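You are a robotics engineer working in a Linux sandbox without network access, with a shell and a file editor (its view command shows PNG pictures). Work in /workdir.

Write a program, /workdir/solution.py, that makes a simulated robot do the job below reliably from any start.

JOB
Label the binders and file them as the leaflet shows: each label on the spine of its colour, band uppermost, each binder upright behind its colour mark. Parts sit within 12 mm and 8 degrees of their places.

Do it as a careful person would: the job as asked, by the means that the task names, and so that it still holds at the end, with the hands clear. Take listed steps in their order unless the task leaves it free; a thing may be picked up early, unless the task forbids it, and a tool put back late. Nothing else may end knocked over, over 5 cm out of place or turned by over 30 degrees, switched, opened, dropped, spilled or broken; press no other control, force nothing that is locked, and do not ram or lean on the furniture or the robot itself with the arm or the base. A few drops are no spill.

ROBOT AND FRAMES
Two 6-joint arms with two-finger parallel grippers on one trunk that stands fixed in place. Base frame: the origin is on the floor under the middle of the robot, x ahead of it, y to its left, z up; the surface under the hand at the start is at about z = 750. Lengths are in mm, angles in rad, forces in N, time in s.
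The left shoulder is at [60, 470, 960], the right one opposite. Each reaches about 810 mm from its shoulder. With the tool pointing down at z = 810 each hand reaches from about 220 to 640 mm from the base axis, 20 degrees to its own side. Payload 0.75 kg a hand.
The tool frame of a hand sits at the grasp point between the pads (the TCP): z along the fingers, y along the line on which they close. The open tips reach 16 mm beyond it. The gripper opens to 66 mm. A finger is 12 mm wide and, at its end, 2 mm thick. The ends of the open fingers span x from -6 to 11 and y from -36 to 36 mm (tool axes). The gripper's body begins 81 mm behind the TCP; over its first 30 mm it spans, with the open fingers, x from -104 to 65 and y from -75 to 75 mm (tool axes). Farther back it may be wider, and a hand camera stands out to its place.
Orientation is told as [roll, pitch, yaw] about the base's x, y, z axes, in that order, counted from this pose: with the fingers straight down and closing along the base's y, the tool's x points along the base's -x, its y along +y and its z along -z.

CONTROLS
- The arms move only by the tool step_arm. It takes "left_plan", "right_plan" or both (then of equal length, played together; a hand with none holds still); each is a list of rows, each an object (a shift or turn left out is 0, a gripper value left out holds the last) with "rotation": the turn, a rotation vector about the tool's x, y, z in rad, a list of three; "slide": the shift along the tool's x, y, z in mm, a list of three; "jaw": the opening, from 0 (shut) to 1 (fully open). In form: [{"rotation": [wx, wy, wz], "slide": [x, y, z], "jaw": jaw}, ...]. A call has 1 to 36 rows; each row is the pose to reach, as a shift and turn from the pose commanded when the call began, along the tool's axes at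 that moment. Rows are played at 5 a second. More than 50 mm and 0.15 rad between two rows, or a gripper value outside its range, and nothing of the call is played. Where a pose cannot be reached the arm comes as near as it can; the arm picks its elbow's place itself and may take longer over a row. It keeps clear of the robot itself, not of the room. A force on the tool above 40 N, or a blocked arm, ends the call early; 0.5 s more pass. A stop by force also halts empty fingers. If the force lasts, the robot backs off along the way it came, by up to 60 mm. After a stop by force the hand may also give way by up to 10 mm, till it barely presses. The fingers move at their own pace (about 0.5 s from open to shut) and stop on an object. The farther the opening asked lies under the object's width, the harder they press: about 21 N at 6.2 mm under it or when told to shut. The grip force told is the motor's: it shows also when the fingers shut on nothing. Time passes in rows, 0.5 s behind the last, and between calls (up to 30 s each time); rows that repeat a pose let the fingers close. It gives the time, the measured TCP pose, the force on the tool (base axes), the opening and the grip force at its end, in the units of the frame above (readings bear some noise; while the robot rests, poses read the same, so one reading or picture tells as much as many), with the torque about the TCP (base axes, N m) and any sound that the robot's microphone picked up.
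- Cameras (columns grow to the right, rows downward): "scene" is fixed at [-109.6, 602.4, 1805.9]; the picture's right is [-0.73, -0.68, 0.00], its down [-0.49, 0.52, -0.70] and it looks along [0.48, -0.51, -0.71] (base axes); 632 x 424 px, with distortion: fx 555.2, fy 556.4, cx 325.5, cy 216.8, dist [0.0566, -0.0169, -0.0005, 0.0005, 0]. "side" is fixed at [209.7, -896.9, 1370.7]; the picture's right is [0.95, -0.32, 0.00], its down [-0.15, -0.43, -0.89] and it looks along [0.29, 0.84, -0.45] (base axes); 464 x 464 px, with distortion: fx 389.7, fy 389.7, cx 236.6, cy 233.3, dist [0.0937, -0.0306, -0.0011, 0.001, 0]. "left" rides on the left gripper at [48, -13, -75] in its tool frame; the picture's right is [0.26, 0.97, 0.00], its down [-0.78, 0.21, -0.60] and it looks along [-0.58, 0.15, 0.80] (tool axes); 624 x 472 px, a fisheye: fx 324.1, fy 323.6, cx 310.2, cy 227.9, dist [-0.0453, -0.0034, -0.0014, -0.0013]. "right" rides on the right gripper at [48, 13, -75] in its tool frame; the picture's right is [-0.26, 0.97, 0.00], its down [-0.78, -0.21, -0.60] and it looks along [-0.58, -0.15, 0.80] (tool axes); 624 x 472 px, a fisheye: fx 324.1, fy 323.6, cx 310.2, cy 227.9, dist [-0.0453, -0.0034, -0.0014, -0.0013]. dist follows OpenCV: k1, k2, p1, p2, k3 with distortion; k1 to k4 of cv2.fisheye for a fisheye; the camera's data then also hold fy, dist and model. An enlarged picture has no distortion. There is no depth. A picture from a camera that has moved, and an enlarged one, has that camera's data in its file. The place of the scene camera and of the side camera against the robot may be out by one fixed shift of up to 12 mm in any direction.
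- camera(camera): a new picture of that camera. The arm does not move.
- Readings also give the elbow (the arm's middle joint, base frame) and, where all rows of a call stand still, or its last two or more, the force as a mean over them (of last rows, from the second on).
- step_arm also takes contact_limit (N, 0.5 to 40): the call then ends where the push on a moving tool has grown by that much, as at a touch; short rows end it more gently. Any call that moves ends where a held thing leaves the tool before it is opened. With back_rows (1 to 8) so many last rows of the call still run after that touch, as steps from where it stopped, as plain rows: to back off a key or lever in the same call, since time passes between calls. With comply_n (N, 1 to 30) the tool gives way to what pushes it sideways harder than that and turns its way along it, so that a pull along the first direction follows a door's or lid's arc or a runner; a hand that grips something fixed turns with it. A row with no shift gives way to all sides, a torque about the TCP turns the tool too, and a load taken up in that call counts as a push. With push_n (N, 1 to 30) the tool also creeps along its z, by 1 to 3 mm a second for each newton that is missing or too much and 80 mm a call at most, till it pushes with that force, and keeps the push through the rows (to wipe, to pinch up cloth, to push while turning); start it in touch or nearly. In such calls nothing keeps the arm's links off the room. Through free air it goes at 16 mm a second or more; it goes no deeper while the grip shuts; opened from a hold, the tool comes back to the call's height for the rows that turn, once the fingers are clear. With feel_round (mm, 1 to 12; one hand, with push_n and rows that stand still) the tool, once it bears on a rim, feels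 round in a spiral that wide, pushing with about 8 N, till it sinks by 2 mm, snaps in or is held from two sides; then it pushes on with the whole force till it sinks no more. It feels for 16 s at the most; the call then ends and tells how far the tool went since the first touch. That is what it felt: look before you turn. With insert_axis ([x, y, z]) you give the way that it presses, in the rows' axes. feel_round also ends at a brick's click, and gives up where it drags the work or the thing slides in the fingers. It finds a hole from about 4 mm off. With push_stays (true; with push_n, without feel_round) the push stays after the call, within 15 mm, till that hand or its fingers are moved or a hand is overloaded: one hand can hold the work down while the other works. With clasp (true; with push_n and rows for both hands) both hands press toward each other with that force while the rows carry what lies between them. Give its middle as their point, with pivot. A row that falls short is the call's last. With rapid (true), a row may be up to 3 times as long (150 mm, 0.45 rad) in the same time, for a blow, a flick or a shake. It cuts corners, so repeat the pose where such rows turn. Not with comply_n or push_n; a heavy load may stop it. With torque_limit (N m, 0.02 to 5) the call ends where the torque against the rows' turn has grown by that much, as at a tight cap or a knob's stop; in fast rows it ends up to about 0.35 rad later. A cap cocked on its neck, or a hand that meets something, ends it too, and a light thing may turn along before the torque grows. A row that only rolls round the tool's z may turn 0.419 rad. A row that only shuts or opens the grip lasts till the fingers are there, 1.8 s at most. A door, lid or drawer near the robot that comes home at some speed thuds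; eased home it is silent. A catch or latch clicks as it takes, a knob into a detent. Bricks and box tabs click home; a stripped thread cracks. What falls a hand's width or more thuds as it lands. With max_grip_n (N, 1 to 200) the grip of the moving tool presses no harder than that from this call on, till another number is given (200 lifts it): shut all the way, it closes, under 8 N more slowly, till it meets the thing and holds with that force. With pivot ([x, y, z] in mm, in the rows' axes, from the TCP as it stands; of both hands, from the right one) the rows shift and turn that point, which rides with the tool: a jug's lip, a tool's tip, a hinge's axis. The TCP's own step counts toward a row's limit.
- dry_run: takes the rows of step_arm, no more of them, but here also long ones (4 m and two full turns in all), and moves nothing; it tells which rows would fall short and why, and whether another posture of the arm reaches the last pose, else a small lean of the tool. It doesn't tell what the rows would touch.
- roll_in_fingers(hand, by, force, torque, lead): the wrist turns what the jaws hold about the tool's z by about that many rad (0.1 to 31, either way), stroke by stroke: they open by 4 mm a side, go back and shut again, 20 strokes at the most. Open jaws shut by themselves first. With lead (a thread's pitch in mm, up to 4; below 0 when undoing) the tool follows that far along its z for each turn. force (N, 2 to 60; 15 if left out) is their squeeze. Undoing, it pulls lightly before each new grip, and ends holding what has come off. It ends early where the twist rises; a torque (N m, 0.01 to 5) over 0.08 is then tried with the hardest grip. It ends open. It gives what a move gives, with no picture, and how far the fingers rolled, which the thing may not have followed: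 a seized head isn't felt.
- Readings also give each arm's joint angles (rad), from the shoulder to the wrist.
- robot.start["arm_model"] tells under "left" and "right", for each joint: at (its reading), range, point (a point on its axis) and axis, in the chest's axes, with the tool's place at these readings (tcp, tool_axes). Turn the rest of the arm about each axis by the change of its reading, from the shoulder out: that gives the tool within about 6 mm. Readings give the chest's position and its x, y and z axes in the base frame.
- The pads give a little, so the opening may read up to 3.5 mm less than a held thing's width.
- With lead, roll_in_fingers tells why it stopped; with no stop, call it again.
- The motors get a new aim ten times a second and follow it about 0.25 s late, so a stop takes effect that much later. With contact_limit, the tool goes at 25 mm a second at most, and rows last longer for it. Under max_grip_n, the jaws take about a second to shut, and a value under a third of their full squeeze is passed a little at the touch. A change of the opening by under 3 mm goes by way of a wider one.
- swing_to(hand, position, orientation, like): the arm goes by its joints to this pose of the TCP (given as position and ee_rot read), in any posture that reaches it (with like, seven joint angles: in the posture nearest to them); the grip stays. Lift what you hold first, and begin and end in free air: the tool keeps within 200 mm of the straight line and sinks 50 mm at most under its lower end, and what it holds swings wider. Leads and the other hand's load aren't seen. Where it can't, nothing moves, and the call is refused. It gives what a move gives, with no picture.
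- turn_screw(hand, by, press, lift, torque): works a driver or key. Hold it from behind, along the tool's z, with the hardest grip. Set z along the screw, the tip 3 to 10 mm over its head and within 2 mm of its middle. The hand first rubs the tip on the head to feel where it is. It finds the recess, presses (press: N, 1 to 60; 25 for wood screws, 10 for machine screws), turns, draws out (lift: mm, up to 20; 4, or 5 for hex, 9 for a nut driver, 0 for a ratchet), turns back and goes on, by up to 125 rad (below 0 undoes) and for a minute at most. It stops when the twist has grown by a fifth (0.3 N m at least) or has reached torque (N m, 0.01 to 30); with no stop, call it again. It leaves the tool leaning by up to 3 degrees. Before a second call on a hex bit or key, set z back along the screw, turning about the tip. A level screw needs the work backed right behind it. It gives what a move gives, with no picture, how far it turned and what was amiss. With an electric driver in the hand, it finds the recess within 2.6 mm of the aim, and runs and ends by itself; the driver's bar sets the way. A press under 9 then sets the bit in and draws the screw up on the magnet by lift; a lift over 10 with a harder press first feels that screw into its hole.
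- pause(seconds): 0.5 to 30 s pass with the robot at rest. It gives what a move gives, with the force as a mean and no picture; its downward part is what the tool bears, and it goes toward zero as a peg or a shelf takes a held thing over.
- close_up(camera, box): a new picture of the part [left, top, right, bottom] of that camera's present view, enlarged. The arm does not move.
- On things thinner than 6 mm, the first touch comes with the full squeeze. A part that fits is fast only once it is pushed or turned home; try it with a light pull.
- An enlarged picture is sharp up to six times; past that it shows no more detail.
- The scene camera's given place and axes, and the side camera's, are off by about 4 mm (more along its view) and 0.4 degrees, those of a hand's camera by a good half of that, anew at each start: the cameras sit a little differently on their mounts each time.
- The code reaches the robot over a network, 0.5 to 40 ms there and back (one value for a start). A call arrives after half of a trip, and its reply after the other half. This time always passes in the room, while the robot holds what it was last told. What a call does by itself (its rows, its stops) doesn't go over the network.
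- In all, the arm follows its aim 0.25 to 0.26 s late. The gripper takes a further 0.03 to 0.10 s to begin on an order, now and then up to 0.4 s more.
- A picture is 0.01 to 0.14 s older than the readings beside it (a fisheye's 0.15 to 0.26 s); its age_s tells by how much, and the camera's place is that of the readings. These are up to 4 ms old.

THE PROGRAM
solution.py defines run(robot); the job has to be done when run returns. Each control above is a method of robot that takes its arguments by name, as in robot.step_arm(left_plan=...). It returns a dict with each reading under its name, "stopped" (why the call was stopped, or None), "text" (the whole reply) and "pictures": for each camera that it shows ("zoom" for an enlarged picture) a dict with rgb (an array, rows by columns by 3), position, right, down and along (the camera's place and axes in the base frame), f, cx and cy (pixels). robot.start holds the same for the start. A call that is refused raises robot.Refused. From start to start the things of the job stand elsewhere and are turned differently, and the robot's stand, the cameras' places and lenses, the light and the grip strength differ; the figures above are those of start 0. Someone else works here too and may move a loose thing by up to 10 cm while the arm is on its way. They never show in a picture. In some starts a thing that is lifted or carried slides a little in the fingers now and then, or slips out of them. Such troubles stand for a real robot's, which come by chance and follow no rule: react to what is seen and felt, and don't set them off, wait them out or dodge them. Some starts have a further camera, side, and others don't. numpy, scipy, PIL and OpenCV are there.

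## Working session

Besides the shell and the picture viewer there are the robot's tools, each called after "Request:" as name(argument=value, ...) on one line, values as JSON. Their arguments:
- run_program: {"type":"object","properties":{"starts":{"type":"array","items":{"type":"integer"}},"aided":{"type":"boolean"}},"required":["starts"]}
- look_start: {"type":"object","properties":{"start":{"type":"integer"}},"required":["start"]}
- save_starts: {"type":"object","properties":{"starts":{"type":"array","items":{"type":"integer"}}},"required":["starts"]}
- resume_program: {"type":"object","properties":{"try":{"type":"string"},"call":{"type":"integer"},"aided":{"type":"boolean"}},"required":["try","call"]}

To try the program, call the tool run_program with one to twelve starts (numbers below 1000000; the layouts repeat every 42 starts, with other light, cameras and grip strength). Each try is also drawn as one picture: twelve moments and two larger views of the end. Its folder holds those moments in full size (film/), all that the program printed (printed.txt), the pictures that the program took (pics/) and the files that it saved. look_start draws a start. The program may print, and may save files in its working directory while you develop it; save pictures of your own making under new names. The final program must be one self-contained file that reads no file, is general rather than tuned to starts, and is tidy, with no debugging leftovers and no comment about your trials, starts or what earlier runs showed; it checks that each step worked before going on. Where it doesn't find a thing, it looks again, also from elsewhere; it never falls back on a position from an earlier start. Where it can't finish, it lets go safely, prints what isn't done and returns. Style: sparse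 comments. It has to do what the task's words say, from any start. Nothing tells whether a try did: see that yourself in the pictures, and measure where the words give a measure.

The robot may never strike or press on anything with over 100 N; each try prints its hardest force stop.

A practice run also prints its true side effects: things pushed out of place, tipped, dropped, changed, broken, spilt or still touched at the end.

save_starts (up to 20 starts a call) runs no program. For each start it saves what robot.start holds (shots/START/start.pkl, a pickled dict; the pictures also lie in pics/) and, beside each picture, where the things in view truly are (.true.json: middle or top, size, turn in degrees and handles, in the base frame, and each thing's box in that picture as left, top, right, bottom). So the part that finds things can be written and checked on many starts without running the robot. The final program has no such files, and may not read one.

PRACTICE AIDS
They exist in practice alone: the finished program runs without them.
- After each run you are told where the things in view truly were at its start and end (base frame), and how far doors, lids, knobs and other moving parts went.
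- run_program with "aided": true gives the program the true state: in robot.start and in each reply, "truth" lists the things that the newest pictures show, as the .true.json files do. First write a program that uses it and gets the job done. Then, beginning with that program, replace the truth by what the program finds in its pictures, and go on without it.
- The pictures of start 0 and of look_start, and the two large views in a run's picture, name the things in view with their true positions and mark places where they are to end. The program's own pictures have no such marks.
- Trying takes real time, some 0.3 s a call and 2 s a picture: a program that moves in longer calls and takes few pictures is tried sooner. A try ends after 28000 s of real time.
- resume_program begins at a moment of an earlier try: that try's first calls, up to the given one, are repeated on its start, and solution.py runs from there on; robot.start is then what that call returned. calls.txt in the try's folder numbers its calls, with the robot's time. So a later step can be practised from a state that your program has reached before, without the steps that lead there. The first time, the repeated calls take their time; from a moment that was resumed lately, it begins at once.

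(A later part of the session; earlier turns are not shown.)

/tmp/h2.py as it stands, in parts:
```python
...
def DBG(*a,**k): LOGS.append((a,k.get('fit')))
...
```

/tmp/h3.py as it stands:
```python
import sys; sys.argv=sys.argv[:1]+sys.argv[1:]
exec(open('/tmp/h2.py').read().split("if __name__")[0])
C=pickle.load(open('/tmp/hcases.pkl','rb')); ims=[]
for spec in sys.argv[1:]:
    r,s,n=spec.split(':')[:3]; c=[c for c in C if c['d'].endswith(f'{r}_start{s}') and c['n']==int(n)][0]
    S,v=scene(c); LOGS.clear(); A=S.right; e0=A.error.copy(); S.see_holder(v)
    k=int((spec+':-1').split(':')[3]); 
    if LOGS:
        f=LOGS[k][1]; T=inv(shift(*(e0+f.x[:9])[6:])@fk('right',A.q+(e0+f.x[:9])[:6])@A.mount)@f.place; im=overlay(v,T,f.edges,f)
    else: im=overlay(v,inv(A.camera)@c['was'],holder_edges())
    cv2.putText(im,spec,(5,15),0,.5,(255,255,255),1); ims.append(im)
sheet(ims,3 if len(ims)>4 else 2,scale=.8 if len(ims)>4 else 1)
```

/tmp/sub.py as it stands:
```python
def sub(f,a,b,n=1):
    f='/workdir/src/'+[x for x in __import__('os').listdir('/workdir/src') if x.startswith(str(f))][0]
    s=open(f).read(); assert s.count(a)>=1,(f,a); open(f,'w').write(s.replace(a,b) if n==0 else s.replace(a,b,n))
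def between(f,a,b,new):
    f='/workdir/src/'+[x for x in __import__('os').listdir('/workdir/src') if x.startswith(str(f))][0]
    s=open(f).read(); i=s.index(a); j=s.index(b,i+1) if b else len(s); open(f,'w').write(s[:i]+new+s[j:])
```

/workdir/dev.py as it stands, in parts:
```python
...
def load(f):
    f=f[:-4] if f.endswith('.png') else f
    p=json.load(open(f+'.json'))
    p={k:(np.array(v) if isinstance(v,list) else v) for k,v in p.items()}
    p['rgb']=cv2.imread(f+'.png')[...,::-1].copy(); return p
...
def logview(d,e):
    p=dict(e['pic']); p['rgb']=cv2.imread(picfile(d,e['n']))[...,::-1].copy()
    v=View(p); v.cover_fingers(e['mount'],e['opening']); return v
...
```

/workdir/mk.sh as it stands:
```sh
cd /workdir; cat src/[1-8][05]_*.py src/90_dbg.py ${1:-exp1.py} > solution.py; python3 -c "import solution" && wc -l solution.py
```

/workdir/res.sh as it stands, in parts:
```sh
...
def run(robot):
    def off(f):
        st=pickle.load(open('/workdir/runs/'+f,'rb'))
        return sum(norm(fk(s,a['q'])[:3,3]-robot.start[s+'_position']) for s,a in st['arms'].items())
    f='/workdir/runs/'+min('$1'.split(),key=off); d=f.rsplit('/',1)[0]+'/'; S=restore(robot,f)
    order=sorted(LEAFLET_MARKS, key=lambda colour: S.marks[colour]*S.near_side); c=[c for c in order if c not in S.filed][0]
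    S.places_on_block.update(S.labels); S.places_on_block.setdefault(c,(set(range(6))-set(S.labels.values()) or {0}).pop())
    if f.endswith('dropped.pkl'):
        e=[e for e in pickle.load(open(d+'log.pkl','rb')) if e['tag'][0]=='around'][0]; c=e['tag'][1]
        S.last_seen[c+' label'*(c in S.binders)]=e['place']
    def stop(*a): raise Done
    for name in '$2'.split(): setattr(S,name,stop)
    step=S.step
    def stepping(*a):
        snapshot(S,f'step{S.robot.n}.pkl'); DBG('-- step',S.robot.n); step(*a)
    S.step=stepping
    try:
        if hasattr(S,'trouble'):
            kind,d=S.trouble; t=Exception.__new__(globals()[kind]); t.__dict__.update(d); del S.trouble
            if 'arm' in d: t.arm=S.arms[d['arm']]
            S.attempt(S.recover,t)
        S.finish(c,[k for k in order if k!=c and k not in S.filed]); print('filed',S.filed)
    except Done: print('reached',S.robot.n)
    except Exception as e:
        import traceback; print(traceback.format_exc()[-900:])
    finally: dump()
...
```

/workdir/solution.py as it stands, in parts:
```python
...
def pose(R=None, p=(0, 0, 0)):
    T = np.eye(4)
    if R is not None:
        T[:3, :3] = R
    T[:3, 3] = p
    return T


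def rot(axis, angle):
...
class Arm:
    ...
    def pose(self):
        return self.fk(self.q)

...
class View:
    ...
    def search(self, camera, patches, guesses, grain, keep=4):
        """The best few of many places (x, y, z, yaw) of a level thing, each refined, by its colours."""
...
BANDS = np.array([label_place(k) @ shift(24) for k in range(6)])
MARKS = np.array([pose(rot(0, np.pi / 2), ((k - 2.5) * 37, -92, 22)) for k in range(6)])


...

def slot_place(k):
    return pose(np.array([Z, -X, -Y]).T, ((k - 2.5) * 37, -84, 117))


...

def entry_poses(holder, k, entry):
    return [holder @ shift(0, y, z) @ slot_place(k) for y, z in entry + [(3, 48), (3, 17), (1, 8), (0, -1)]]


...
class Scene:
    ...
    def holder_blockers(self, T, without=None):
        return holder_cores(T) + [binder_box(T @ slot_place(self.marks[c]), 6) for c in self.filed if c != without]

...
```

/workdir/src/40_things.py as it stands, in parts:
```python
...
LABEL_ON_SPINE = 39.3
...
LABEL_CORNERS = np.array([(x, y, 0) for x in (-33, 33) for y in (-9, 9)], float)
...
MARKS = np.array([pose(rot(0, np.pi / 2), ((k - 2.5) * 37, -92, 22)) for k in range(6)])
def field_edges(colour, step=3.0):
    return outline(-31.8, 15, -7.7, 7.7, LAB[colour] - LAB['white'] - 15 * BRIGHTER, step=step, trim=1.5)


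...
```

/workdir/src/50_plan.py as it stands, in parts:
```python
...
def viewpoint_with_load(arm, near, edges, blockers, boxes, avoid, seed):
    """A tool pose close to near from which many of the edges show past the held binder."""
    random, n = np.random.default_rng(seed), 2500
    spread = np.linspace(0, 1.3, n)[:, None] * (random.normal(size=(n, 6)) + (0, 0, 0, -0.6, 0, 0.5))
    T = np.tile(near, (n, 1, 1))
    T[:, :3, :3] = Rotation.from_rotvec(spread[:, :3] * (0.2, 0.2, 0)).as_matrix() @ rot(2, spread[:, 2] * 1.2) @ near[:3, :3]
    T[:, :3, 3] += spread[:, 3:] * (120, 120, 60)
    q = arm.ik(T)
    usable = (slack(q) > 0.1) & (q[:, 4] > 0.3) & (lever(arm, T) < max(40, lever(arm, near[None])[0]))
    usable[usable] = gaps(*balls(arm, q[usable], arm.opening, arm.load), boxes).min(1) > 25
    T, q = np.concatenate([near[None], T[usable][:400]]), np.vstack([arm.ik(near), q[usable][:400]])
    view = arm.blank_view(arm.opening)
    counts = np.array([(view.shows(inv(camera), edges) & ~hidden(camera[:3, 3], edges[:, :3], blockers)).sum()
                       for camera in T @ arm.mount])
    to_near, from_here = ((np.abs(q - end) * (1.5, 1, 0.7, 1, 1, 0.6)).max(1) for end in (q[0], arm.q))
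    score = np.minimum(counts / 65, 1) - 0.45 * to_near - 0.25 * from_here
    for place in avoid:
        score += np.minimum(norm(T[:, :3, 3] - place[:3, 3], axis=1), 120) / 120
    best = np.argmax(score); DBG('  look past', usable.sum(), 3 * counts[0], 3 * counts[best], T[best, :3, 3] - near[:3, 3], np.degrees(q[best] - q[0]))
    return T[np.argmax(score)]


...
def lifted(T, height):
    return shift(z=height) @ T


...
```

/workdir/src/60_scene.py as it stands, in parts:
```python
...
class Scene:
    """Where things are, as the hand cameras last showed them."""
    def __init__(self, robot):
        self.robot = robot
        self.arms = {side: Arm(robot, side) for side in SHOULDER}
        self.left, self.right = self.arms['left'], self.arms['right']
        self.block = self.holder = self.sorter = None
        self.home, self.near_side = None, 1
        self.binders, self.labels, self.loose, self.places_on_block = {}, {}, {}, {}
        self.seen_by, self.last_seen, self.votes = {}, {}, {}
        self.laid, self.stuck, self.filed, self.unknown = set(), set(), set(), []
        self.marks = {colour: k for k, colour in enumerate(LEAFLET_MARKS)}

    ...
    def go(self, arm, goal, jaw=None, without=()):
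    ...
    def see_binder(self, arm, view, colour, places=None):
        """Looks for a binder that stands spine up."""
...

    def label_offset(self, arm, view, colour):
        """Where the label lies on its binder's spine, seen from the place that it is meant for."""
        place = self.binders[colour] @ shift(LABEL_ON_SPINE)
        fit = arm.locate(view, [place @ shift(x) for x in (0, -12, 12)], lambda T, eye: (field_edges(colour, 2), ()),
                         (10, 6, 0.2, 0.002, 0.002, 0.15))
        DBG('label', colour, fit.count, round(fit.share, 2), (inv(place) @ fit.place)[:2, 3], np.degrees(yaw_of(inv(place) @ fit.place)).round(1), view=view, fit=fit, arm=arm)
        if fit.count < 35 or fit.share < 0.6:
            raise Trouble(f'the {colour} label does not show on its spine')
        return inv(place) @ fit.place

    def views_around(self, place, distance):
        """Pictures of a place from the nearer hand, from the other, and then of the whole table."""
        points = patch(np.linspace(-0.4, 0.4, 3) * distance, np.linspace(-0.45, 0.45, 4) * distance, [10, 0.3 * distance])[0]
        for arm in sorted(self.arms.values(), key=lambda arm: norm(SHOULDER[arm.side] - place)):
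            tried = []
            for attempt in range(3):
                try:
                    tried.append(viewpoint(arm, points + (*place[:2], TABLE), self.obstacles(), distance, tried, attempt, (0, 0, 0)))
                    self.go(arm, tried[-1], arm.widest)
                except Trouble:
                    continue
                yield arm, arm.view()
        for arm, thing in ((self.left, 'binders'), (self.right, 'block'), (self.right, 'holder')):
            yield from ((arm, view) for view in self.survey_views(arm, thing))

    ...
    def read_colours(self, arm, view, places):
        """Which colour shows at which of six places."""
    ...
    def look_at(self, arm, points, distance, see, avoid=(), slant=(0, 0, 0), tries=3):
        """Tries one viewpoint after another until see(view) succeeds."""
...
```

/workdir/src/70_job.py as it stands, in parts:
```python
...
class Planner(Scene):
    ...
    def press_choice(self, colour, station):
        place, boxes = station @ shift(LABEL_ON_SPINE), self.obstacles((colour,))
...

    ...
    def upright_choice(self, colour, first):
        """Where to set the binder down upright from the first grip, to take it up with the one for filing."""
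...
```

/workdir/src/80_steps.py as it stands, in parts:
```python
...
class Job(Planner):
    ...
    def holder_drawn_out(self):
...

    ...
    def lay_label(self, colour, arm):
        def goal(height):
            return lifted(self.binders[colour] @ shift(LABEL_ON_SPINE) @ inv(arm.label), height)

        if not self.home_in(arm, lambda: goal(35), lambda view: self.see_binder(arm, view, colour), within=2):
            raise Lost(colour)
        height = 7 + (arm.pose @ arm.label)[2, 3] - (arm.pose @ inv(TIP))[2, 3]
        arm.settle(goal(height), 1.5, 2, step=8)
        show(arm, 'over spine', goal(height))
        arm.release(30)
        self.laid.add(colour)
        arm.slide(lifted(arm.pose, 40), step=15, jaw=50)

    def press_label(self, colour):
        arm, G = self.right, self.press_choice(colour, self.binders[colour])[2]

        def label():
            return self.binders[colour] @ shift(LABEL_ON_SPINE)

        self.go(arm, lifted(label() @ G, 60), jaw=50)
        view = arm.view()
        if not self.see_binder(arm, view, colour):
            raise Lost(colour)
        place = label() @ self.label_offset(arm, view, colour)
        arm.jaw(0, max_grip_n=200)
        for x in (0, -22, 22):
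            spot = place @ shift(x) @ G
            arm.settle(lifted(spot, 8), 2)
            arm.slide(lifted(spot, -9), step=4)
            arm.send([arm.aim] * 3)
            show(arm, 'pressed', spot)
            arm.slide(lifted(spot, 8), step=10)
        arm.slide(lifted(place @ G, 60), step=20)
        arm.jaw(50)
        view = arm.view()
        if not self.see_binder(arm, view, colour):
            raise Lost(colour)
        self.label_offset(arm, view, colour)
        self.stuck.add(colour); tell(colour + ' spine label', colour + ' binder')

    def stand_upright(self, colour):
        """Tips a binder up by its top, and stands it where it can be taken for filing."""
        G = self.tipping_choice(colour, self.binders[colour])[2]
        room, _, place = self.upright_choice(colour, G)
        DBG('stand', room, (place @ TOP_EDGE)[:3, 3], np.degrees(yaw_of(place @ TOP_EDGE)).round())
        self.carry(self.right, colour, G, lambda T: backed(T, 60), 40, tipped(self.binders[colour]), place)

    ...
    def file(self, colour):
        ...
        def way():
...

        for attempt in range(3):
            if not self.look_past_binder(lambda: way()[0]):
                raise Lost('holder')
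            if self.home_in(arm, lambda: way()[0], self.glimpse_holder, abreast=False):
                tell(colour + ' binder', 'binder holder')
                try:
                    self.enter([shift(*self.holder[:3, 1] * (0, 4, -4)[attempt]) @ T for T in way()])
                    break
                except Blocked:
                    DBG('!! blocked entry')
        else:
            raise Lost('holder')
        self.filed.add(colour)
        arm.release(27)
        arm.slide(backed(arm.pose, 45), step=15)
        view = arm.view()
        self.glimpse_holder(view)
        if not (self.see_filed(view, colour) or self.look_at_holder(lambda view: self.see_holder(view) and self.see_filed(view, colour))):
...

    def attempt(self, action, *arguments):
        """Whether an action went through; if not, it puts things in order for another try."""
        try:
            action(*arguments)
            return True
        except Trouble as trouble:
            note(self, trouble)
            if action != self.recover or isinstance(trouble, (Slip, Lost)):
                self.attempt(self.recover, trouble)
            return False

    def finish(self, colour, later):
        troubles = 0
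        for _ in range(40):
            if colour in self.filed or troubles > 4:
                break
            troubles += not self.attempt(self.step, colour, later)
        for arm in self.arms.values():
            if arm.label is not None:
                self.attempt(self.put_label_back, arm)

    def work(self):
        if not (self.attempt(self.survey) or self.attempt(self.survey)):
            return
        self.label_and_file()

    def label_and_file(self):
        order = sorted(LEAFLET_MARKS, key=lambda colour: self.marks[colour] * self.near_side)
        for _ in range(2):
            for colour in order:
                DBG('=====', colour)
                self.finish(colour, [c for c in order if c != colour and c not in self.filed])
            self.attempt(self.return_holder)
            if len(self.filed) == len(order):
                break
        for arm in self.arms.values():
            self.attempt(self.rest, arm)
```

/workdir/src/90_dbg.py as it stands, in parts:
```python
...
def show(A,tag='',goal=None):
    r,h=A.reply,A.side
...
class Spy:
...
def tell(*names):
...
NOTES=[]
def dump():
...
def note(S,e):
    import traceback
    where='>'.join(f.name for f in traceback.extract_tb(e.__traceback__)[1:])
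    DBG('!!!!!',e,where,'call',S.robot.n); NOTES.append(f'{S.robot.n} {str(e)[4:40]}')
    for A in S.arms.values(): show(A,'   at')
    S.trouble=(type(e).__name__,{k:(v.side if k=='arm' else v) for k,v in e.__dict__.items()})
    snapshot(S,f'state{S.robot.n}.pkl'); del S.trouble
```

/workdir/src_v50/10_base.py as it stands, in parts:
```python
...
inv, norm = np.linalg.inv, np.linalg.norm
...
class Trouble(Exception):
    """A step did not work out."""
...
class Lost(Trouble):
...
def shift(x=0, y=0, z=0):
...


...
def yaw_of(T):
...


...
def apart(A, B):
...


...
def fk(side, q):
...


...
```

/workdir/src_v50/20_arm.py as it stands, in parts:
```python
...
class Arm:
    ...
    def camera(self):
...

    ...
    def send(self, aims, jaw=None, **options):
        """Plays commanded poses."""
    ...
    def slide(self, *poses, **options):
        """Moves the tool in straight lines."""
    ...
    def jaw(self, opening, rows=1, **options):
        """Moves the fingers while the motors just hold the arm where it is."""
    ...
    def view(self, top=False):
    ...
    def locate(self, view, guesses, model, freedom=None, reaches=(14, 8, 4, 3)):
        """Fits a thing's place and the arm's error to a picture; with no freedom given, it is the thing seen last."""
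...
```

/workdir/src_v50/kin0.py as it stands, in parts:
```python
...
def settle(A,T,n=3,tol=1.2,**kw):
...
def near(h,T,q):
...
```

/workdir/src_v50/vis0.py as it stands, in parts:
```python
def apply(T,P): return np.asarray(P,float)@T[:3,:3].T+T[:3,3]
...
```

```bash
cd /workdir && cp -r src src_v53 && cat > /tmp/e1.py <<'E'
exec(open('/tmp/sub.py').read())
between(60,"    def label_offset(","    def views_around(",'''    def see_laid_label(self, arm, view, colour):
        """Looks for a label on its binder's spine, and notes where it lies from the place that it is meant for."""
        place = self.binders[colour] @ shift(LABEL_ON_SPINE)
        fit = arm.locate(view, [place @ shift(x) for x in (0, -12, 12)], lambda T, eye: (field_edges(colour, 2), ()),
                         (10, 6, 0.2, 0.002, 0.002, 0.15))
        DBG('label', colour, fit.count, round(fit.share, 2), (inv(place) @ fit.place)[:2, 3], np.degrees(yaw_of(inv(place) @ fit.place)).round(1), view=view, fit=fit, arm=arm)
        if fit.count < 35 or fit.share < 0.6:
            return False
        self.laid[colour] = inv(place) @ fit.place
        return True

''')
sub(60,'''        self.seen_by, self.last_seen, self.votes = {}, {}, {}
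        self.laid, self.stuck, self.filed, self.unknown = set(), set(), set(), []
''','''        self.seen_by, self.last_seen, self.votes, self.laid = {}, {}, {}, {}
        self.stuck, self.filed, self.unknown = set(), set(), []
''')
sub(80,"        self.laid.add(colour)\n","        self.laid[colour] = np.eye(4)\n")
between(80,"    def press_label(","    def stand_upright(",'''    def check_label(self, colour):
        """Where a label that was laid on its spine is now."""
        arm, place = self.right, self.binders[colour] @ shift(LABEL_ON_SPINE)

        def see(view):
            if not self.see_binder(arm, view, colour):
                raise Lost(colour)
            return self.see_laid_label(arm, view, colour)

        if not (see(arm.view()) or self.look_at(arm, apply(place, LABEL_CORNERS * 2), 200, see, [arm.pose], tries=2)):
            del self.laid[colour]
            self.last_seen[colour + ' label'] = place
            raise Trouble(f'the {colour} label does not show on its spine')
        return self.binders[colour] @ shift(LABEL_ON_SPINE) @ self.laid[colour]

    def press_label(self, colour):
        arm, G = self.right, self.press_choice(colour, self.binders[colour])[2]
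        self.go(arm, lifted(self.binders[colour] @ shift(LABEL_ON_SPINE) @ G, 60), jaw=50)
        place = self.check_label(colour)
        if apart(arm.pose, place @ G)[0] > 80:
            self.go(arm, lifted(place @ G, 60))
        arm.jaw(0, max_grip_n=200)
        for x in (0, -22, 22):
            spot = place @ shift(x) @ G
            arm.settle(lifted(spot, 8), 2)
            arm.slide(lifted(spot, -9), step=4)
            arm.send([arm.aim] * 3)
            show(arm, 'pressed', spot)
            arm.slide(lifted(spot, 8), step=10)
        arm.slide(lifted(place @ G, 60), step=20)
        arm.jaw(50)
        self.check_label(colour)
        self.stuck.add(colour)
        tell(colour + ' spine label', colour + ' binder')

''')
between(80,"    def attempt(",None,'''    def attempt(self, action, *arguments):
        """Whether an action went through; if not, it puts things in order for another try."""
        for setbacks in range(5):
            try:
                action(*arguments)
                return setbacks == 0
            except Exception as trouble:
                note(self, trouble)
                if setbacks and not isinstance(trouble, (Slip, Lost)):
                    break
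                action, arguments = self.recover, [trouble]
        return False

    def finish(self, colour, later):
        troubles = 0
        for _ in range(40):
            if colour in self.filed or troubles > 4:
                break
            troubles += not self.attempt(self.step, colour, later)
        for arm in self.arms.values():
            if arm.label is not None:
                self.attempt(self.put_label_back, arm)

    def label_and_file(self):
        """Works from the farthest slot to the nearest, and then takes up again what was left."""
        order = sorted(COLOURS, key=lambda colour: self.marks[colour] * self.near_side)
        for _ in range(2):
            for colour in order:
                DBG('=====', colour)
                self.finish(colour, [other for other in order if other != colour and other not in self.filed])
            self.attempt(self.return_holder)

    def work(self):
        if any(self.attempt(self.survey) for _ in range(3)):
            self.label_and_file()
        for arm in self.arms.values():
            self.attempt(self.rest, arm)

    def left_undone(self):
        for colour in COLOURS:
            if colour not in self.stuck:
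                yield f'the {colour} label is not on its binder'
            elif norm(self.laid[colour][:3, 3]) > 12 or abs(yaw_of(self.laid[colour])) > np.radians(8):
                yield f'the {colour} label sits askew'
            if colour not in self.filed:
                yield f'the {colour} binder is not filed'
        if self.holder_drawn_out():
            yield 'the holder is not back in its place'


def run(robot):
    job = Job(robot)
    job.work()
    undone = list(job.left_undone())
    print('Not done: ' + '; '.join(undone) if undone else 'All six binders are labelled and filed.')
''')
for f in (10,40,60): sub(f,'LEAFLET_MARKS','COLOURS',0)
E
python3 /tmp/e1.py && sed -i 's/LEAFLET_MARKS/COLOURS/g' res.sh dev.py /tmp/h2.py /tmp/h3.py && grep -n "COLOURS" src/[1-8]*.py | head -20; python3 -m pyflakes --version; python3 -m flake8 --version; python3 --version; cat dev.py | head -60
```

```text
src/10_base.py:31:        super().__init__(f'the {name + " binder" * (name in COLOURS)} is not where it was')
src/40_things.py:6:COLOURS = ('red', 'blue', 'yellow', 'green', 'purple', 'orange')
src/60_scene.py:38:        self.marks = {colour: k for k, colour in enumerate(COLOURS)}
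src/60_scene.py:319:            if all([self.see_binder(self.left, view, c, SORTER_PLACES) for c in COLOURS if c not in self.binders]):
src/60_scene.py:328:        colours = list(COLOURS)
src/80_steps.py:462:        order = sorted(COLOURS, key=lambda colour: self.marks[colour] * self.near_side)
src/80_steps.py:476:        for colour in COLOURS:
Python 3.13.15
import json,glob,os,sys
for _f in sorted(glob.glob('/workdir/src/[1-9][05]_*.py')): exec(compile(open(_f).read(),_f,'exec'))
def project0(p,P):
    d=np.atleast_2d(P)-p['position']; x,y,z=d@p['right'],d@p['down'],d@p['along']
    if p.get('model')=='fisheye':
        r=np.hypot(x,y)+1e-9; t=np.arctan2(r,z); k=p['dist']; g=t*(1+k[0]*t**2+k[1]*t**4+k[2]*t**6+k[3]*t**8)/r; u,v=x*g,y*g
    else:
        u,v=x/z,y/z
        if 'dist' in p:
            k=p['dist']; r2=u*u+v*v; g=1+k[0]*r2+k[1]*r2**2+k[4]*r2**3
            u,v=u*g+2*k[2]*u*v+k[3]*(r2+2*u*u),v*g+k[2]*(r2+2*v*v)+2*k[3]*u*v
    return np.c_[p['f']*u+p['cx'],p.get('fy',p['f'])*v+p['cy']]
def load(f):
    f=f[:-4] if f.endswith('.png') else f
    p=json.load(open(f+'.json'))
    p={k:(np.array(v) if isinstance(v,list) else v) for k,v in p.items()}
    p['rgb']=cv2.imread(f+'.png')[...,::-1].copy(); return p
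def rectify(p,T,xr,yr,s,grid=10,gamma=1):
    A,B=np.meshgrid(np.arange(xr[0],xr[1],1/s),np.arange(yr[1],yr[0],-1/s))
    P=np.c_[A.ravel(),B.ravel(),0*A.ravel()]@T[:3,:3].T+T[:3,3]
    u=project0(p,P).astype('f4').reshape(*A.shape,2)
    im=cv2.remap(p['rgb'],u[...,0],u[...,1],cv2.INTER_CUBIC)[...,::-1]
    im=(255*(im/255.)**gamma).astype('u1').copy()
    if grid:
      for x in range(int(np.ceil(xr[0]/grid)*grid),xr[1],grid):
        c=int(round((x-xr[0])*s)); im[::6,c]=(255,255,0); cv2.putText(im,str(x),(c+1,im.shape[0]-4),0,.33,(255,255,255),1)
      for y in range(int(np.ceil(yr[0]/grid)*grid),yr[1],grid):
        c=min(int(round((yr[1]-y)*s)),im.shape[0]-1); im[c,::6]=(255,255,0); cv2.putText(im,str(y),(1,c-1),0,.33,(255,255,255),1)
    return im
def truths(s):
    T={}
    for f in glob.glob(f'/workdir/shots/{s}/pics/*.true.json'):
        for t in json.load(open(f))['things']: T[t['name']]=t
    return T
def sheet(ims,cols,out='v/a.png',scale=1):
    h=max(i.shape[0] for i in ims); w=max(i.shape[1] for i in ims); S=np.zeros((h*-(-len(ims)//cols),w*cols,3),'u1')
    for k,i in enumerate(ims): S[k//cols*h:k//cols*h+i.shape[0],k%cols*w:k%cols*w+i.shape[1]]=i
    cv2.imwrite(out,S if scale==1 else cv2.resize(S,None,fx=scale,fy=scale,interpolation=cv2.INTER_AREA))
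def overlay(v,T,E,f=None,s=1,gamma=.7,im=None):
    if im is None: im=cv2.resize((255*(v.lens['rgb'][...,::-1]/255.)**gamma).astype('u1'),None,fx=s,fy=s,interpolation=cv2.INTER_CUBIC)
    for k,u in enumerate(v.project(apply(T,E[:,:3]))):
        if f is None or f.shown[k]: cv2.circle(im,tuple(((u+.5)*s).astype(int)),1 if s>1 else 0,(0,255,0) if f is None or f.agree[k] else (255,0,255),-1 if s>1 else 2)
    return im
def logview(d,e):
    p=dict(e['pic']); p['rgb']=cv2.imread(picfile(d,e['n']))[...,::-1].copy()
    v=View(p); v.cover_fingers(e['mount'],e['opening']); return v
def trueplace(t,n):
    if 'holder' in n: return flat(*t['centre'][:2],750,np.radians(t['yaw']))
    return flat(*t['centre'][:2],BLOCK_TOP if 'block' in n else t['foot_top_z'][1],np.radians(t['yaw']+90))

def picfile(d,n):
    calls=[int(l.split()[0]) for l in open(d+'/calls.txt') if l.split()[-1:]==['camera']]
    fs=[f for f in sorted(glob.glob(d+'/pics/*.png'),key=lambda f:int(os.path.basename(f).split('_')[0])) if '/000_' not in f]
    return fs[calls.index(n)-len(calls)]
def fitview(d,e,s=1):
    v=logview(d,e)
    class F: shown=e['shown']; agree=e['agree']
    x=e['x'] if len(e['x'])==15 else np.zeros(15)
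    T=shift(*(e['error']+x[:9])[6:])@fk(e['side'],e['q']+(e['error']+x[:9])[:6])
    im=overlay(v,inv(T@e['mount'])@e['place'],e['edges'],F,s)
python3.13: No module named pyflakes
python3.13: No module named flake8
```

```bash
cd /workdir && cat > /tmp/m1.py <<'E'
import sys; sys.path.insert(0,'/workdir')
from dev import *
import pickle, collections
class A: pass
tot=collections.Counter()
for d in sorted(glob.glob('/workdir/runs/0[2-5]*')):
    if not os.path.exists(d+'/log.pkl'): continue
    L=pickle.load(open(d+'/log.pkl','rb')); seen=set(); out=[]
    for e in L:
        if e['tag'][0]!='holder' or e['n'] in seen or e['agree'].sum()<70 or 'true' not in e: continue
        t=e['true'].get('binder holder')
        if not t or norm(e['place'][:2,3]-t['centre'][:2])>12: continue
        seen.add(e['n'])
        try: v=logview(d,e)
        except Exception as x: continue
        x=e['x']; a=A(); a.camera=shift(*(e['error']+x[:9])[6:])@fk(e['side'],e['q']+(e['error']+x[:9])[:6])@e['mount']
        eye=apply(inv(e['place']),a.camera[:3,3]); way=eye-(0,-92,22); c=-way[1]/norm(way)
        if e['load'] is not None: continue
        r=Scene.read_colours(None,a,v,e['place']@MARKS) if c>0.15 else 'x'
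        k='x' if r=='x' else '-' if r is None else 'ok' if r=={c:k for k,c in enumerate(COLOURS)} else 'BAD'
        out.append(f'{k}{c:.1f}'); tot[k]+=1
    if out: print(d[-12:],*out[:9])
print(tot)
E
python3 /tmp/m1.py
```

```text
Traceback (most recent call last):
  File "/tmp/m1.py", line 10, in <module>
    if e['tag'][0]!='holder' or e['n'] in seen or e['agree'].sum()<70 or 'true' not in e: continue
       ~^^^^^^^
IndexError: only integers, slices (`:`), ellipsis (`...`), numpy.newaxis (`None`) and integer or boolean arrays are valid indices
```

```bash
cd /workdir && sed -i "s/        if e\['tag'\]\[0\]!='holder'/        if not isinstance(e,dict) or 'agree' not in e or e['tag'][0]!='holder'/" /tmp/m1.py && python3 /tmp/m1.py 2>&1 | tail -42
```

```text
Traceback (most recent call last):
  File "/tmp/m1.py", line 16, in <module>
    x=e['x']; a=A(); a.camera=shift(*(e['error']+x[:9])[6:])@fk(e['side'],e['q']+(e['error']+x[:9])[:6])@e['mount']
                                      ~^^^^^^^^^
KeyError: 'error'
```

```bash
cd /workdir && sed -i "s/'agree' not in e or/'agree' not in e or 'error' not in e or len(e['x'])!=15 or/" /tmp/m1.py && python3 /tmp/m1.py 2>&1 | tail -42
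```

```text
/024_start16 x-0.0 x-0.6 x-0.1 x-0.1
/024_start20 -0.3 x-0.2
s/024_start7 x0.1 x-0.0 x-0.2
s/025_start1 x-0.2 x-0.7 x0.1 -0.2 x-0.3
/025_start10 x-0.6 x-0.5
s/025_start2 x-0.2 x-0.5 -0.2 -0.2 x-0.5
/025_start20 ok0.3 x-0.2 x-0.1
/025_start25 x0.1 x-0.5 x0.1 x-0.0 x-0.2 x-0.2
s/025_start3 x-0.5 x-0.2 x0.1 x-0.5
s/025_start5 x-0.6 x-0.5
s/025_start7 x0.1 x-0.0 x-0.2 x-0.2 x-0.1 x-0.2
s/026_start1 x-0.2 x-0.7
/026_start10 x-0.6 x-0.5 x-0.4 x-0.6 x-0.6
s/026_start2 x-0.3 x-0.6 -0.2 x-0.5 x-0.0 x-0.4 x-0.1
/026_start20 ok0.3 x-0.1 x-0.1 x-0.1 x-0.1 x-0.2
/026_start25 x0.1 x-0.5 -0.2 x-0.0 x-0.2 x-0.2 x-0.2 -0.2 x-0.4
s/026_start3 x-0.5 x-0.2 x0.1 x-0.5 x-0.6
s/026_start5 x-0.6 x-0.6 x-0.5 x-0.4 x-0.5
s/026_start7 x0.1 x-0.0 x-0.1 x-0.1 x-0.1 x-0.2
/029_start11 x-0.6 x-0.4
/029_start14 x-0.0 x-0.5
/029_start16 x-0.0 x-0.6
/029_start22 ok0.2 x-0.3
/029_start24 ok0.2 x-0.0
/029_start27 -0.2 x-0.1
/029_start28 x-0.1 x-0.5
/029_start29 x0.1 x-0.6
/029_start33 ok0.3 x-0.2
s/029_start6 x-0.6 x-0.6
/030_start11 x-0.6 x-0.4
/030_start14 x-0.0 x-0.5
/030_start27 -0.2 x-0.1
/030_start28 x-0.1 x-0.5
/030_start29 x0.1 x-0.6
/030_start33 ok0.3 x-0.2
/051_start42 x-0.2 x-0.6 -0.3 x-0.3 x0.1 x-0.1
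/051_start46 x-0.2 x-0.6 -0.2 x-0.2 -0.2 x-0.4 x-0.4 x-0.3 x-0.1
/051_start48 x-0.6 x-0.6
/051_start55 x-0.3 x-0.5 x-0.6
/051_start58 x-0.0 x-0.6 x-0.2 x-0.5 ok0.4 x-0.0 x0.1 x-0.2 x0.0
/051_start70 x-0.0 x-0.2 x-0.0 x-0.5 x-0.6 ok0.2 x0.0 x-0.5 ok0.2
Counter({'x': 185, '-': 18, 'ok': 9})
```

```bash
cd /workdir && cat > /tmp/e2.py <<'E'
exec(open('/tmp/sub.py').read())
sub(40,"MARKS = np.array([pose(rot(0, np.pi / 2), ((k - 2.5) * 37, -92, 22)) for k in range(6)])\n","")
sub(40,"COLOURS = ('red', 'blue', 'yellow', 'green', 'purple', 'orange')","COLOURS = ('red', 'blue', 'yellow', 'green', 'purple', 'orange')  # the holder's marks, as the leaflet shows them")
sub(40,'''def slot_place(k):
    return pose(np.array([Z, -X, -Y]).T, ((k - 2.5) * 37, -84, 117))''','''def slot_place(colour):
    return pose(np.array([Z, -X, -Y]).T, ((COLOURS.index(colour) - 2.5) * 37, -84, 117))''')
sub(50,'''def entry_poses(holder, k, entry):
    return [holder @ shift(0, y, z) @ slot_place(k) for''','''def entry_poses(holder, colour, entry):
    return [holder @ shift(0, y, z) @ slot_place(colour) for''')
sub(60,"        self.marks = {colour: k for k, colour in enumerate(COLOURS)}\n","")
sub(60,"self.marks[colour]","colour",0); sub(60,"self.marks[c]","c",0)
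sub(70,"self.marks[colour]","colour",0)
sub(80,"order = sorted(COLOURS, key=lambda colour: self.marks[colour] * self.near_side)","order = COLOURS[::self.near_side]")
sub(80,"self.marks[colour]","colour",0)
E
python3 /tmp/e2.py; grep -n "marks\[" src/[1-8]*.py res.sh dev.py /tmp/h2.py /tmp/h3.py
sed -i 's/order=sorted(COLOURS, key=lambda colour: S.marks\[colour\]\*S.near_side)/order=COLOURS[::S.near_side]/' res.sh
cat > strip.py <<'E'
"""Builds the tidy file from src."""
import ast, glob, re, sys
text=''.join(open(f).read() for f in sorted(glob.glob('/workdir/src/[1-8][05]_*.py')))
text=text.replace('note(self, trouble)',"print(f'Setback: {trouble}')")
DEBUG={'DBG','show','tell'}
def debug(n):
    if isinstance(n,ast.Expr) and isinstance(n.value,ast.Call) and getattr(n.value.func,'id','') in DEBUG: return True
    return isinstance(n,(ast.If,ast.For)) and all(map(debug,n.body+n.orelse))
lines=text.split('\n'); cuts=[]
def walk(n):
    for field in ('body','orelse','finalbody','handlers'):
        block=getattr(n,field,None)
        if not isinstance(block,list): continue
        if field=='orelse' and block and all(map(debug,block)):
            assert lines[block[0].lineno-2].strip()=='else:'; cuts.append((block[0].lineno-1,0,block[0].lineno-1,999))
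        for c in block:
            cuts.append((c.lineno,c.col_offset,c.end_lineno,c.end_col_offset)) if debug(c) else walk(c)
walk(ast.parse(text))
for a,i,b,j in sorted(cuts,reverse=True):
    rest=(lines[a-1][:i].rstrip('; ')+lines[b-1][j:]).rstrip()
    lines[a-1:b]=[rest] if rest.strip() else []
text='\n'.join(l.rstrip() for l in lines)
text=re.sub(r'\n{4,}','\n\n\n',text).rstrip()+'\n'
tree=ast.parse(text); assert not re.search(r'\b(DBG|show|tell|note)\(',text)
open(sys.argv[1] if len(sys.argv)>1 else '/workdir/solution.py','w').write(text)
# unused names
import collections
use=collections.Counter([n.id for n in ast.walk(tree) if isinstance(n,ast.Name) and isinstance(n.ctx,ast.Load)]+[n.attr for n in ast.walk(tree) if isinstance(n,ast.Attribute) and isinstance(n.ctx,ast.Load)])
for n in ast.walk(tree):
    names=[n.name] if isinstance(n,(ast.FunctionDef,ast.ClassDef)) else [n.id] if isinstance(n,ast.Name) and isinstance(n.ctx,ast.Store) else [n.attr] if isinstance(n,ast.Attribute) and isinstance(n.ctx,ast.Store) else [n.asname or n.name] if isinstance(n,ast.alias) else []
    for m in names:
        if not use[m] and m not in('_','run','__init__'): print('unused',m,n.lineno)
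    if isinstance(n,ast.FunctionDef):
        loads={x.id for x in ast.walk(n) if isinstance(x,ast.Name) and isinstance(x.ctx,ast.Load)}
        for m in {x.id for x in ast.walk(n) if isinstance(x,ast.Name) and isinstance(x.ctx,ast.Store)}|{a.arg for a in n.args.args}:
            if m not in loads and m not in('_','self'): print('unused local',n.name,m)
import builtins
bound={n.id for n in ast.walk(tree) if isinstance(n,ast.Name) and isinstance(n.ctx,ast.Store)}|{n.name for n in ast.walk(tree) if isinstance(n,(ast.FunctionDef,ast.ClassDef,ast.ExceptHandler))}|{n.arg for n in ast.walk(tree) if isinstance(n,ast.arg)}|{n.asname or n.name for n in ast.walk(tree) if isinstance(n,ast.alias)}|set(dir(builtins))
print('undefined',{n.id for n in ast.walk(tree) if isinstance(n,ast.Name)}-bound)
print(len(text.split('\n')),'lines; over 130:',sum(len(l)>130 for l in text.split('\n')),'; semicolons',[k+1 for k,l in enumerate(text.split('\n')) if ';' in l and '"""' not in l and "'" not in l and '#' not in l])
E
python3 strip.py /tmp/final.py
cat > exp1.py <<'E'
def run(robot):
    S=Job(Spy(robot))
    try:
        S.work(); print('filed',len(S.filed),*S.left_undone())
    finally: dump()
E
python3 - <<'E'
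s=open('/workdir/src/90_dbg.py').read()
s=s.replace("    for A in S.arms.values(): show(A,'   at')","    if not isinstance(e,Trouble): DBG(traceback.format_exc()); NOTES.append('BUG '+repr(e))\n    for A in S.arms.values(): show(A,'   at')")
open('/workdir/src/90_dbg.py','w').write(s)
E
bash mk.sh
```

```text
res.sh:10:    order=sorted(COLOURS, key=lambda colour: S.marks[colour]*S.near_side); c=[c for c in order if c not in S.filed][0]
2483 solution.pyTraceback (most recent call last):
  File "/workdir/strip.py", line 24, in <module>
    tree=ast.parse(text); assert not re.search(r'\b(DBG|show|tell|note)\(',text)
    return compile(source, filename, mode, flags,
                   _feature_version=feature_version, optimize=optimize)
  File "<unknown>", line 2225
    else:
IndentationError: expected an indented block after 'except' statement on line 2224
```

```bash
cd /workdir && cat > /tmp/e3.py <<'E'
exec(open('/tmp/sub.py').read())
sub(80,"""                except Blocked:
                    DBG('!! blocked entry')""","""                except Blocked as trouble:
                    note(self, trouble)""")
E
python3 /tmp/e3.py; python3 strip.py /tmp/final.py; bash mk.sh
```

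```text
unused local viewpoint_with_load best
unused local stand_upright room
unused local model T
unused local model T
undefined set()
2375 lines; over 130: 25 ; semicolons []
2483 solution.py
```

```bash
cd /workdir && cat > /tmp/e4.py <<'E'
exec(open('/tmp/sub.py').read())
sub(50,"    best = np.argmax(score); DBG('  look past', usable.sum(), 3 * counts[0], 3 * counts[best], T[best, :3, 3] - near[:3, 3], np.degrees(q[best] - q[0]))\n","")
sub(80,"""        room, _, place = self.upright_choice(colour, G)
        DBG('stand', room, (place""","""        place = self.upright_choice(colour, G)[2]
        DBG('stand', (place""")
E
python3 /tmp/e4.py; python3 strip.py /tmp/final.py; bash mk.sh
```

```text
unused local model T
unused local model T
undefined set()
2374 lines; over 130: 25 ; semicolons []
2482 solution.py
```

Request:
run_program(starts=[50,51,53,54,70], aided=true)

```text
start 50: the program ran to its end; ended at 933 s after 729 calls; force stops 0; side effects: none; picture: runs/054_start50/film.png
truly, at the start (base frame, mm): binder holder middle [637.0, -385.0, 845.0], turned -133.0 degrees; red binder middle [561.0, 257.0, 842.0], turned -91.0 degrees; red spine label middle [503.0, 63.0, 810.0], turned -114.0 degrees; blue binder middle [562.0, 389.0, 842.0], turned -91.0 degrees; blue spine label middle [458.0, -36.0, 810.0], turned -114.0 degrees; yellow binder middle [560.0, 169.0, 842.0], turned -91.0 degrees; yellow spine label middle [518.0, 96.0, 810.0], turned -114.0 degrees; green binder middle [562.0, 345.0, 842.0], turned -91.0 degrees; green spine label middle [443.0, -68.0, 810.0], turned -114.0 degrees; purple binder middle [560.0, 213.0, 842.0], turned -91.0 degrees; purple spine label middle [488.0, 30.0, 810.0], turned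 -114.0 degrees; orange binder middle [561.0, 301.0, 842.0], turned -91.0 degrees; orange spine label middle [473.0, -3.0, 810.0], turned -114.0 degrees; thumb cap middle [500.0, 790.0, 758.0], turned -90.0 degrees; lower shell middle [510.0, 603.0, 760.0], turned -90.0 degrees; label block middle [504.0, 3.0, 780.0], turned -114.0 degrees
truly, at the end (base frame, mm): binder holder middle [612.0, -391.0, 845.0], turned -132.0 degrees; red binder middle [675.0, -321.0, 867.0], turned -135.0 degrees; red spine label middle [617.0, -260.0, 907.0], turned -135.0 degrees; blue binder middle [653.0, -350.0, 867.0], turned -133.0 degrees; blue spine label middle [592.0, -292.0, 906.0], turned -133.0 degrees; yellow binder middle [627.0, -382.0, 867.0], turned -133.0 degrees; yellow spine label middle [565.0, -324.0, 905.0], turned -133.0 degrees; green binder middle [603.0, -407.0, 867.0], turned -133.0 degrees; green spine label middle [541.0, -350.0, 905.0], turned -133.0 degrees; purple binder middle [577.0, -433.0, 867.0], turned -133.0 degrees; purple spine label middle [515.0, -376.0, 906.0], turned -133.0 degrees; orange binder middle [554.0, -463.0, 867.0], turned -133.0 degrees; orange spine label middle [492.0, -405.0, 905.0], turned -133.0 degrees
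truly, parts that move: clip box lid turns from 0 (shut) to 150 (open) degrees: -0 at the start, -0 to -0 on the way, -0 at the end
filed 6

start 51: the program ran to its end; ended at 1109 s after 822 calls; force stops 0; side effects: none; picture: runs/054_start51/film.png
truly, at the start (base frame, mm): binder holder middle [535.0, -440.0, 845.0], turned 2.0 degrees; red binder middle [512.0, 218.0, 842.0], turned -102.0 degrees; red spine label middle [455.0, -15.0, 810.0], turned -100.0 degrees; blue binder middle [540.0, 348.0, 842.0], turned -102.0 degrees; blue spine label middle [437.0, -121.0, 810.0], turned -100.0 degrees; yellow binder middle [494.0, 132.0, 842.0], turned -102.0 degrees; yellow spine label middle [461.0, 21.0, 810.0], turned -100.0 degrees; green binder middle [531.0, 304.0, 842.0], turned -102.0 degrees; green spine label middle [431.0, -157.0, 810.0], turned -100.0 degrees; purple binder middle [503.0, 175.0, 842.0], turned -102.0 degrees; purple spine label middle [449.0, -50.0, 810.0], turned -100.0 degrees; orange binder middle [521.0, 261.0, 842.0], turned -102.0 degrees; orange spine label middle [443.0, -86.0, 810.0], turned -100.0 degrees; label block middle [471.0, -72.0, 780.0], turned -100.0 degrees; slotted sorter middle [517.0, 240.0, 775.0], turned -102.0 degrees; leaflet middle [684.0, -132.0, 889.0], turned -86.0 degrees
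truly, at the end (base frame, mm): binder holder middle [516.0, -483.0, 845.0], turned -3.0 degrees; red binder middle [421.0, -480.0, 867.0], turned -4.0 degrees; red spine label middle [414.0, -564.0, 905.0], turned -4.0 degrees; blue binder middle [464.0, -483.0, 867.0], turned -2.0 degrees; blue spine label middle [460.0, -567.0, 905.0], turned -2.0 degrees; yellow binder middle [498.0, -482.0, 867.0], turned -3.0 degrees; yellow spine label middle [494.0, -567.0, 906.0], turned -3.0 degrees; green binder middle [534.0, -484.0, 867.0], turned -3.0 degrees; green spine label middle [529.0, -568.0, 906.0], turned -3.0 degrees; purple binder middle [571.0, -489.0, 867.0], turned -2.0 degrees; purple spine label middle [566.0, -573.0, 906.0], turned -2.0 degrees; orange binder middle [608.0, -491.0, 867.0], turned -2.0 degrees; orange spine label middle [604.0, -575.0, 905.0], turned -2.0 degrees; lower shell middle [460.0, 554.0, 760.0], turned -90.0 degrees
filed 6
! 2 263 purple binder slipped out of the fin; 793 thing is in the way of the right han

start 53: the program ran to its end; ended at 909 s after 726 calls; force stops 0; side effects: none; picture: runs/054_start53/film.png
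truly, at the start (base frame, mm): binder holder middle [592.0, -437.0, 845.0], turned 87.0 degrees; red binder middle [521.0, 241.0, 842.0], turned -90.0 degrees; red spine label middle [536.0, -17.0, 810.0], turned -127.0 degrees; blue binder middle [522.0, 373.0, 842.0], turned -90.0 degrees; blue spine label middle [472.0, -104.0, 810.0], turned -127.0 degrees; yellow binder middle [521.0, 153.0, 842.0], turned -90.0 degrees; yellow spine label middle [558.0, 12.0, 810.0], turned -127.0 degrees; green binder middle [522.0, 329.0, 842.0], turned -90.0 degrees; green spine label middle [451.0, -133.0, 810.0], turned -127.0 degrees; purple binder middle [521.0, 197.0, 842.0], turned -90.0 degrees; purple spine label middle [515.0, -46.0, 810.0], turned -127.0 degrees; orange binder middle [522.0, 285.0, 842.0], turned -90.0 degrees; orange spine label middle [493.0, -75.0, 810.0], turned -127.0 degrees; slotted sorter middle [522.0, 263.0, 775.0], turned -90.0 degrees; label block middle [525.0, -76.0, 780.0], turned -127.0 degrees; leaflet middle [705.0, -27.0, 889.0], turned -92.0 degrees
truly, at the end (base frame, mm): binder holder middle [592.0, -437.0, 845.0], turned 87.0 degrees; red binder middle [587.0, -531.0, 867.0], turned 87.0 degrees; red spine label middle [672.0, -536.0, 905.0], turned 87.0 degrees; blue binder middle [592.0, -494.0, 867.0], turned 88.0 degrees; blue spine label middle [676.0, -498.0, 905.0], turned 88.0 degrees; yellow binder middle [592.0, -460.0, 867.0], turned 87.0 degrees; yellow spine label middle [676.0, -463.0, 901.0], turned 87.0 degrees; green binder middle [591.0, -419.0, 867.0], turned 88.0 degrees; green spine label middle [676.0, -422.0, 906.0], turned 88.0 degrees; purple binder middle [600.0, -381.0, 867.0], turned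 88.0 degrees; purple spine label middle [684.0, -384.0, 904.0], turned 88.0 degrees; orange binder middle [599.0, -342.0, 867.0], turned 88.0 degrees; orange spine label middle [683.0, -345.0, 902.0], turned 88.0 degrees; lower shell middle [460.0, 553.0, 760.0], turned -90.0 degrees
truly, parts that move: clip box lid turns from 0 (shut) to 150 (open) degrees: -0 at the start, -0 to -0 on the way, -0 at the end
filed 6

start 54: the program ran to its end; ended at 623 s after 435 calls; force stops 20, the hardest at 49 N; side effects: lb binder green is still touched; picture: runs/054_start54/film.png
truly, at the start (base frame, mm): binder holder middle [562.0, -329.0, 845.0], turned 32.0 degrees; red binder middle [507.0, 346.0, 842.0], turned -82.0 degrees; red spine label middle [531.0, 74.0, 810.0], turned -111.0 degrees; blue binder middle [488.0, 477.0, 842.0], turned -82.0 degrees; blue spine label middle [493.0, -27.0, 810.0], turned -111.0 degrees; yellow binder middle [520.0, 259.0, 842.0], turned -82.0 degrees; yellow spine label middle [544.0, 108.0, 810.0], turned -111.0 degrees; green binder middle [495.0, 433.0, 842.0], turned -82.0 degrees; green spine label middle [480.0, -60.0, 810.0], turned -111.0 degrees; purple binder middle [514.0, 302.0, 842.0], turned -82.0 degrees; purple spine label middle [518.0, 41.0, 810.0], turned -111.0 degrees; orange binder middle [501.0, 390.0, 842.0], turned -82.0 degrees; orange spine label middle [505.0, 7.0, 810.0], turned -111.0 degrees; label block middle [536.0, 15.0, 780.0], turned -111.0 degrees; leaflet middle [698.0, 27.0, 889.0], turned -91.0 degrees; slotted sorter middle [504.0, 368.0, 775.0], turned -82.0 degrees
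truly, at the end (base frame, mm): binder holder middle [562.0, -329.0, 845.0], turned 32.0 degrees; red binder middle [507.0, 346.0, 842.0], turned -82.0 degrees; red spine label middle [531.0, 74.0, 810.0], turned -111.0 degrees; blue binder middle [488.0, 477.0, 842.0], turned -82.0 degrees; blue spine label middle [493.0, -27.0, 810.0], turned -111.0 degrees; yellow binder middle [325.0, 17.0, 834.0], turned -170.0 degrees; yellow spine label middle [331.0, -21.0, 918.0], turned -170.0 degrees; green binder middle [226.0, -19.0, 808.0], turned -180.0 degrees; green spine label middle [158.0, -57.0, 858.0], turned 179.0 degrees; purple binder middle [311.0, -203.0, 861.0], turned 49.0 degrees; purple spine label middle [375.0, -259.0, 896.0], turned 49.0 degrees; orange binder middle [371.0, -150.0, 861.0], turned 49.0 degrees; orange spine label middle [434.0, -207.0, 898.0], turned 49.0 degrees; slotted sorter middle [504.0, 368.0, 775.0], turned -82.0 degrees
filed 0 the red label is not on its binder the red binder is not filed the blue label is not on its binder the blue binder is not filed the yellow binder is not filed the green binder is not filed the purple binder is not filed the orange binder is not filed
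! 60 118 orange slot is out of reach; 118 orange slot is out of reach; 118 orange slot is out of reach; 118 orange slot is out of reach; 118 orange slot is out of reach; 206 purple slot is out of reach; 206 purple slot is out of reach

start 70: the program ran to its end; ended at 987 s after 730 calls; force stops 0; side effects: none; picture: runs/054_start70/film.png
truly, at the start (base frame, mm): binder holder middle [471.0, -312.0, 845.0], turned -1.0 degrees; red binder middle [486.0, 367.0, 842.0], turned -89.0 degrees; red spine label middle [388.0, 89.0, 810.0], turned -61.0 degrees; blue binder middle [483.0, 499.0, 842.0], turned -89.0 degrees; blue spine label middle [440.0, -6.0, 810.0], turned -61.0 degrees; yellow binder middle [488.0, 279.0, 842.0], turned -89.0 degrees; yellow spine label middle [371.0, 120.0, 810.0], turned -61.0 degrees; green binder middle [484.0, 455.0, 842.0], turned -89.0 degrees; green spine label middle [457.0, -38.0, 810.0], turned -61.0 degrees; purple binder middle [487.0, 323.0, 842.0], turned -89.0 degrees; purple spine label middle [405.0, 57.0, 810.0], turned -61.0 degrees; orange binder middle [485.0, 411.0, 842.0], turned -89.0 degrees; orange spine label middle [423.0, 25.0, 810.0], turned -61.0 degrees; label block middle [436.0, 53.0, 780.0], turned -61.0 degrees; slotted sorter middle [485.0, 389.0, 775.0], turned -89.0 degrees; leaflet middle [702.0, 57.0, 889.0], turned -90.0 degrees
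truly, at the end (base frame, mm): binder holder middle [471.0, -312.0, 845.0], turned -1.0 degrees; red binder middle [377.0, -309.0, 867.0], turned -1.0 degrees; red spine label middle [378.0, -393.0, 905.0], turned -1.0 degrees; blue binder middle [412.0, -311.0, 867.0], turned 0.0 degrees; blue spine label middle [413.0, -395.0, 905.0], turned 0.0 degrees; yellow binder middle [456.0, -313.0, 867.0], turned 1.0 degrees; yellow spine label middle [459.0, -397.0, 903.0], turned 1.0 degrees; green binder middle [487.0, -311.0, 867.0], turned 0.0 degrees; green spine label middle [488.0, -395.0, 905.0], turned 0.0 degrees; purple binder middle [524.0, -308.0, 867.0], turned 1.0 degrees; purple spine label middle [525.0, -392.0, 904.0], turned 0.0 degrees; orange binder middle [559.0, -308.0, 867.0], turned 1.0 degrees; orange spine label middle [559.0, -393.0, 902.0], turned 1.0 degrees; slotted sorter middle [485.0, 389.0, 775.0], turned -89.0 degrees
truly, parts that move: clip box lid turns from 0 (shut) to 150 (open) degrees: -0 at the start, -0 to -0 on the way, -0 at the end
filed 6
```

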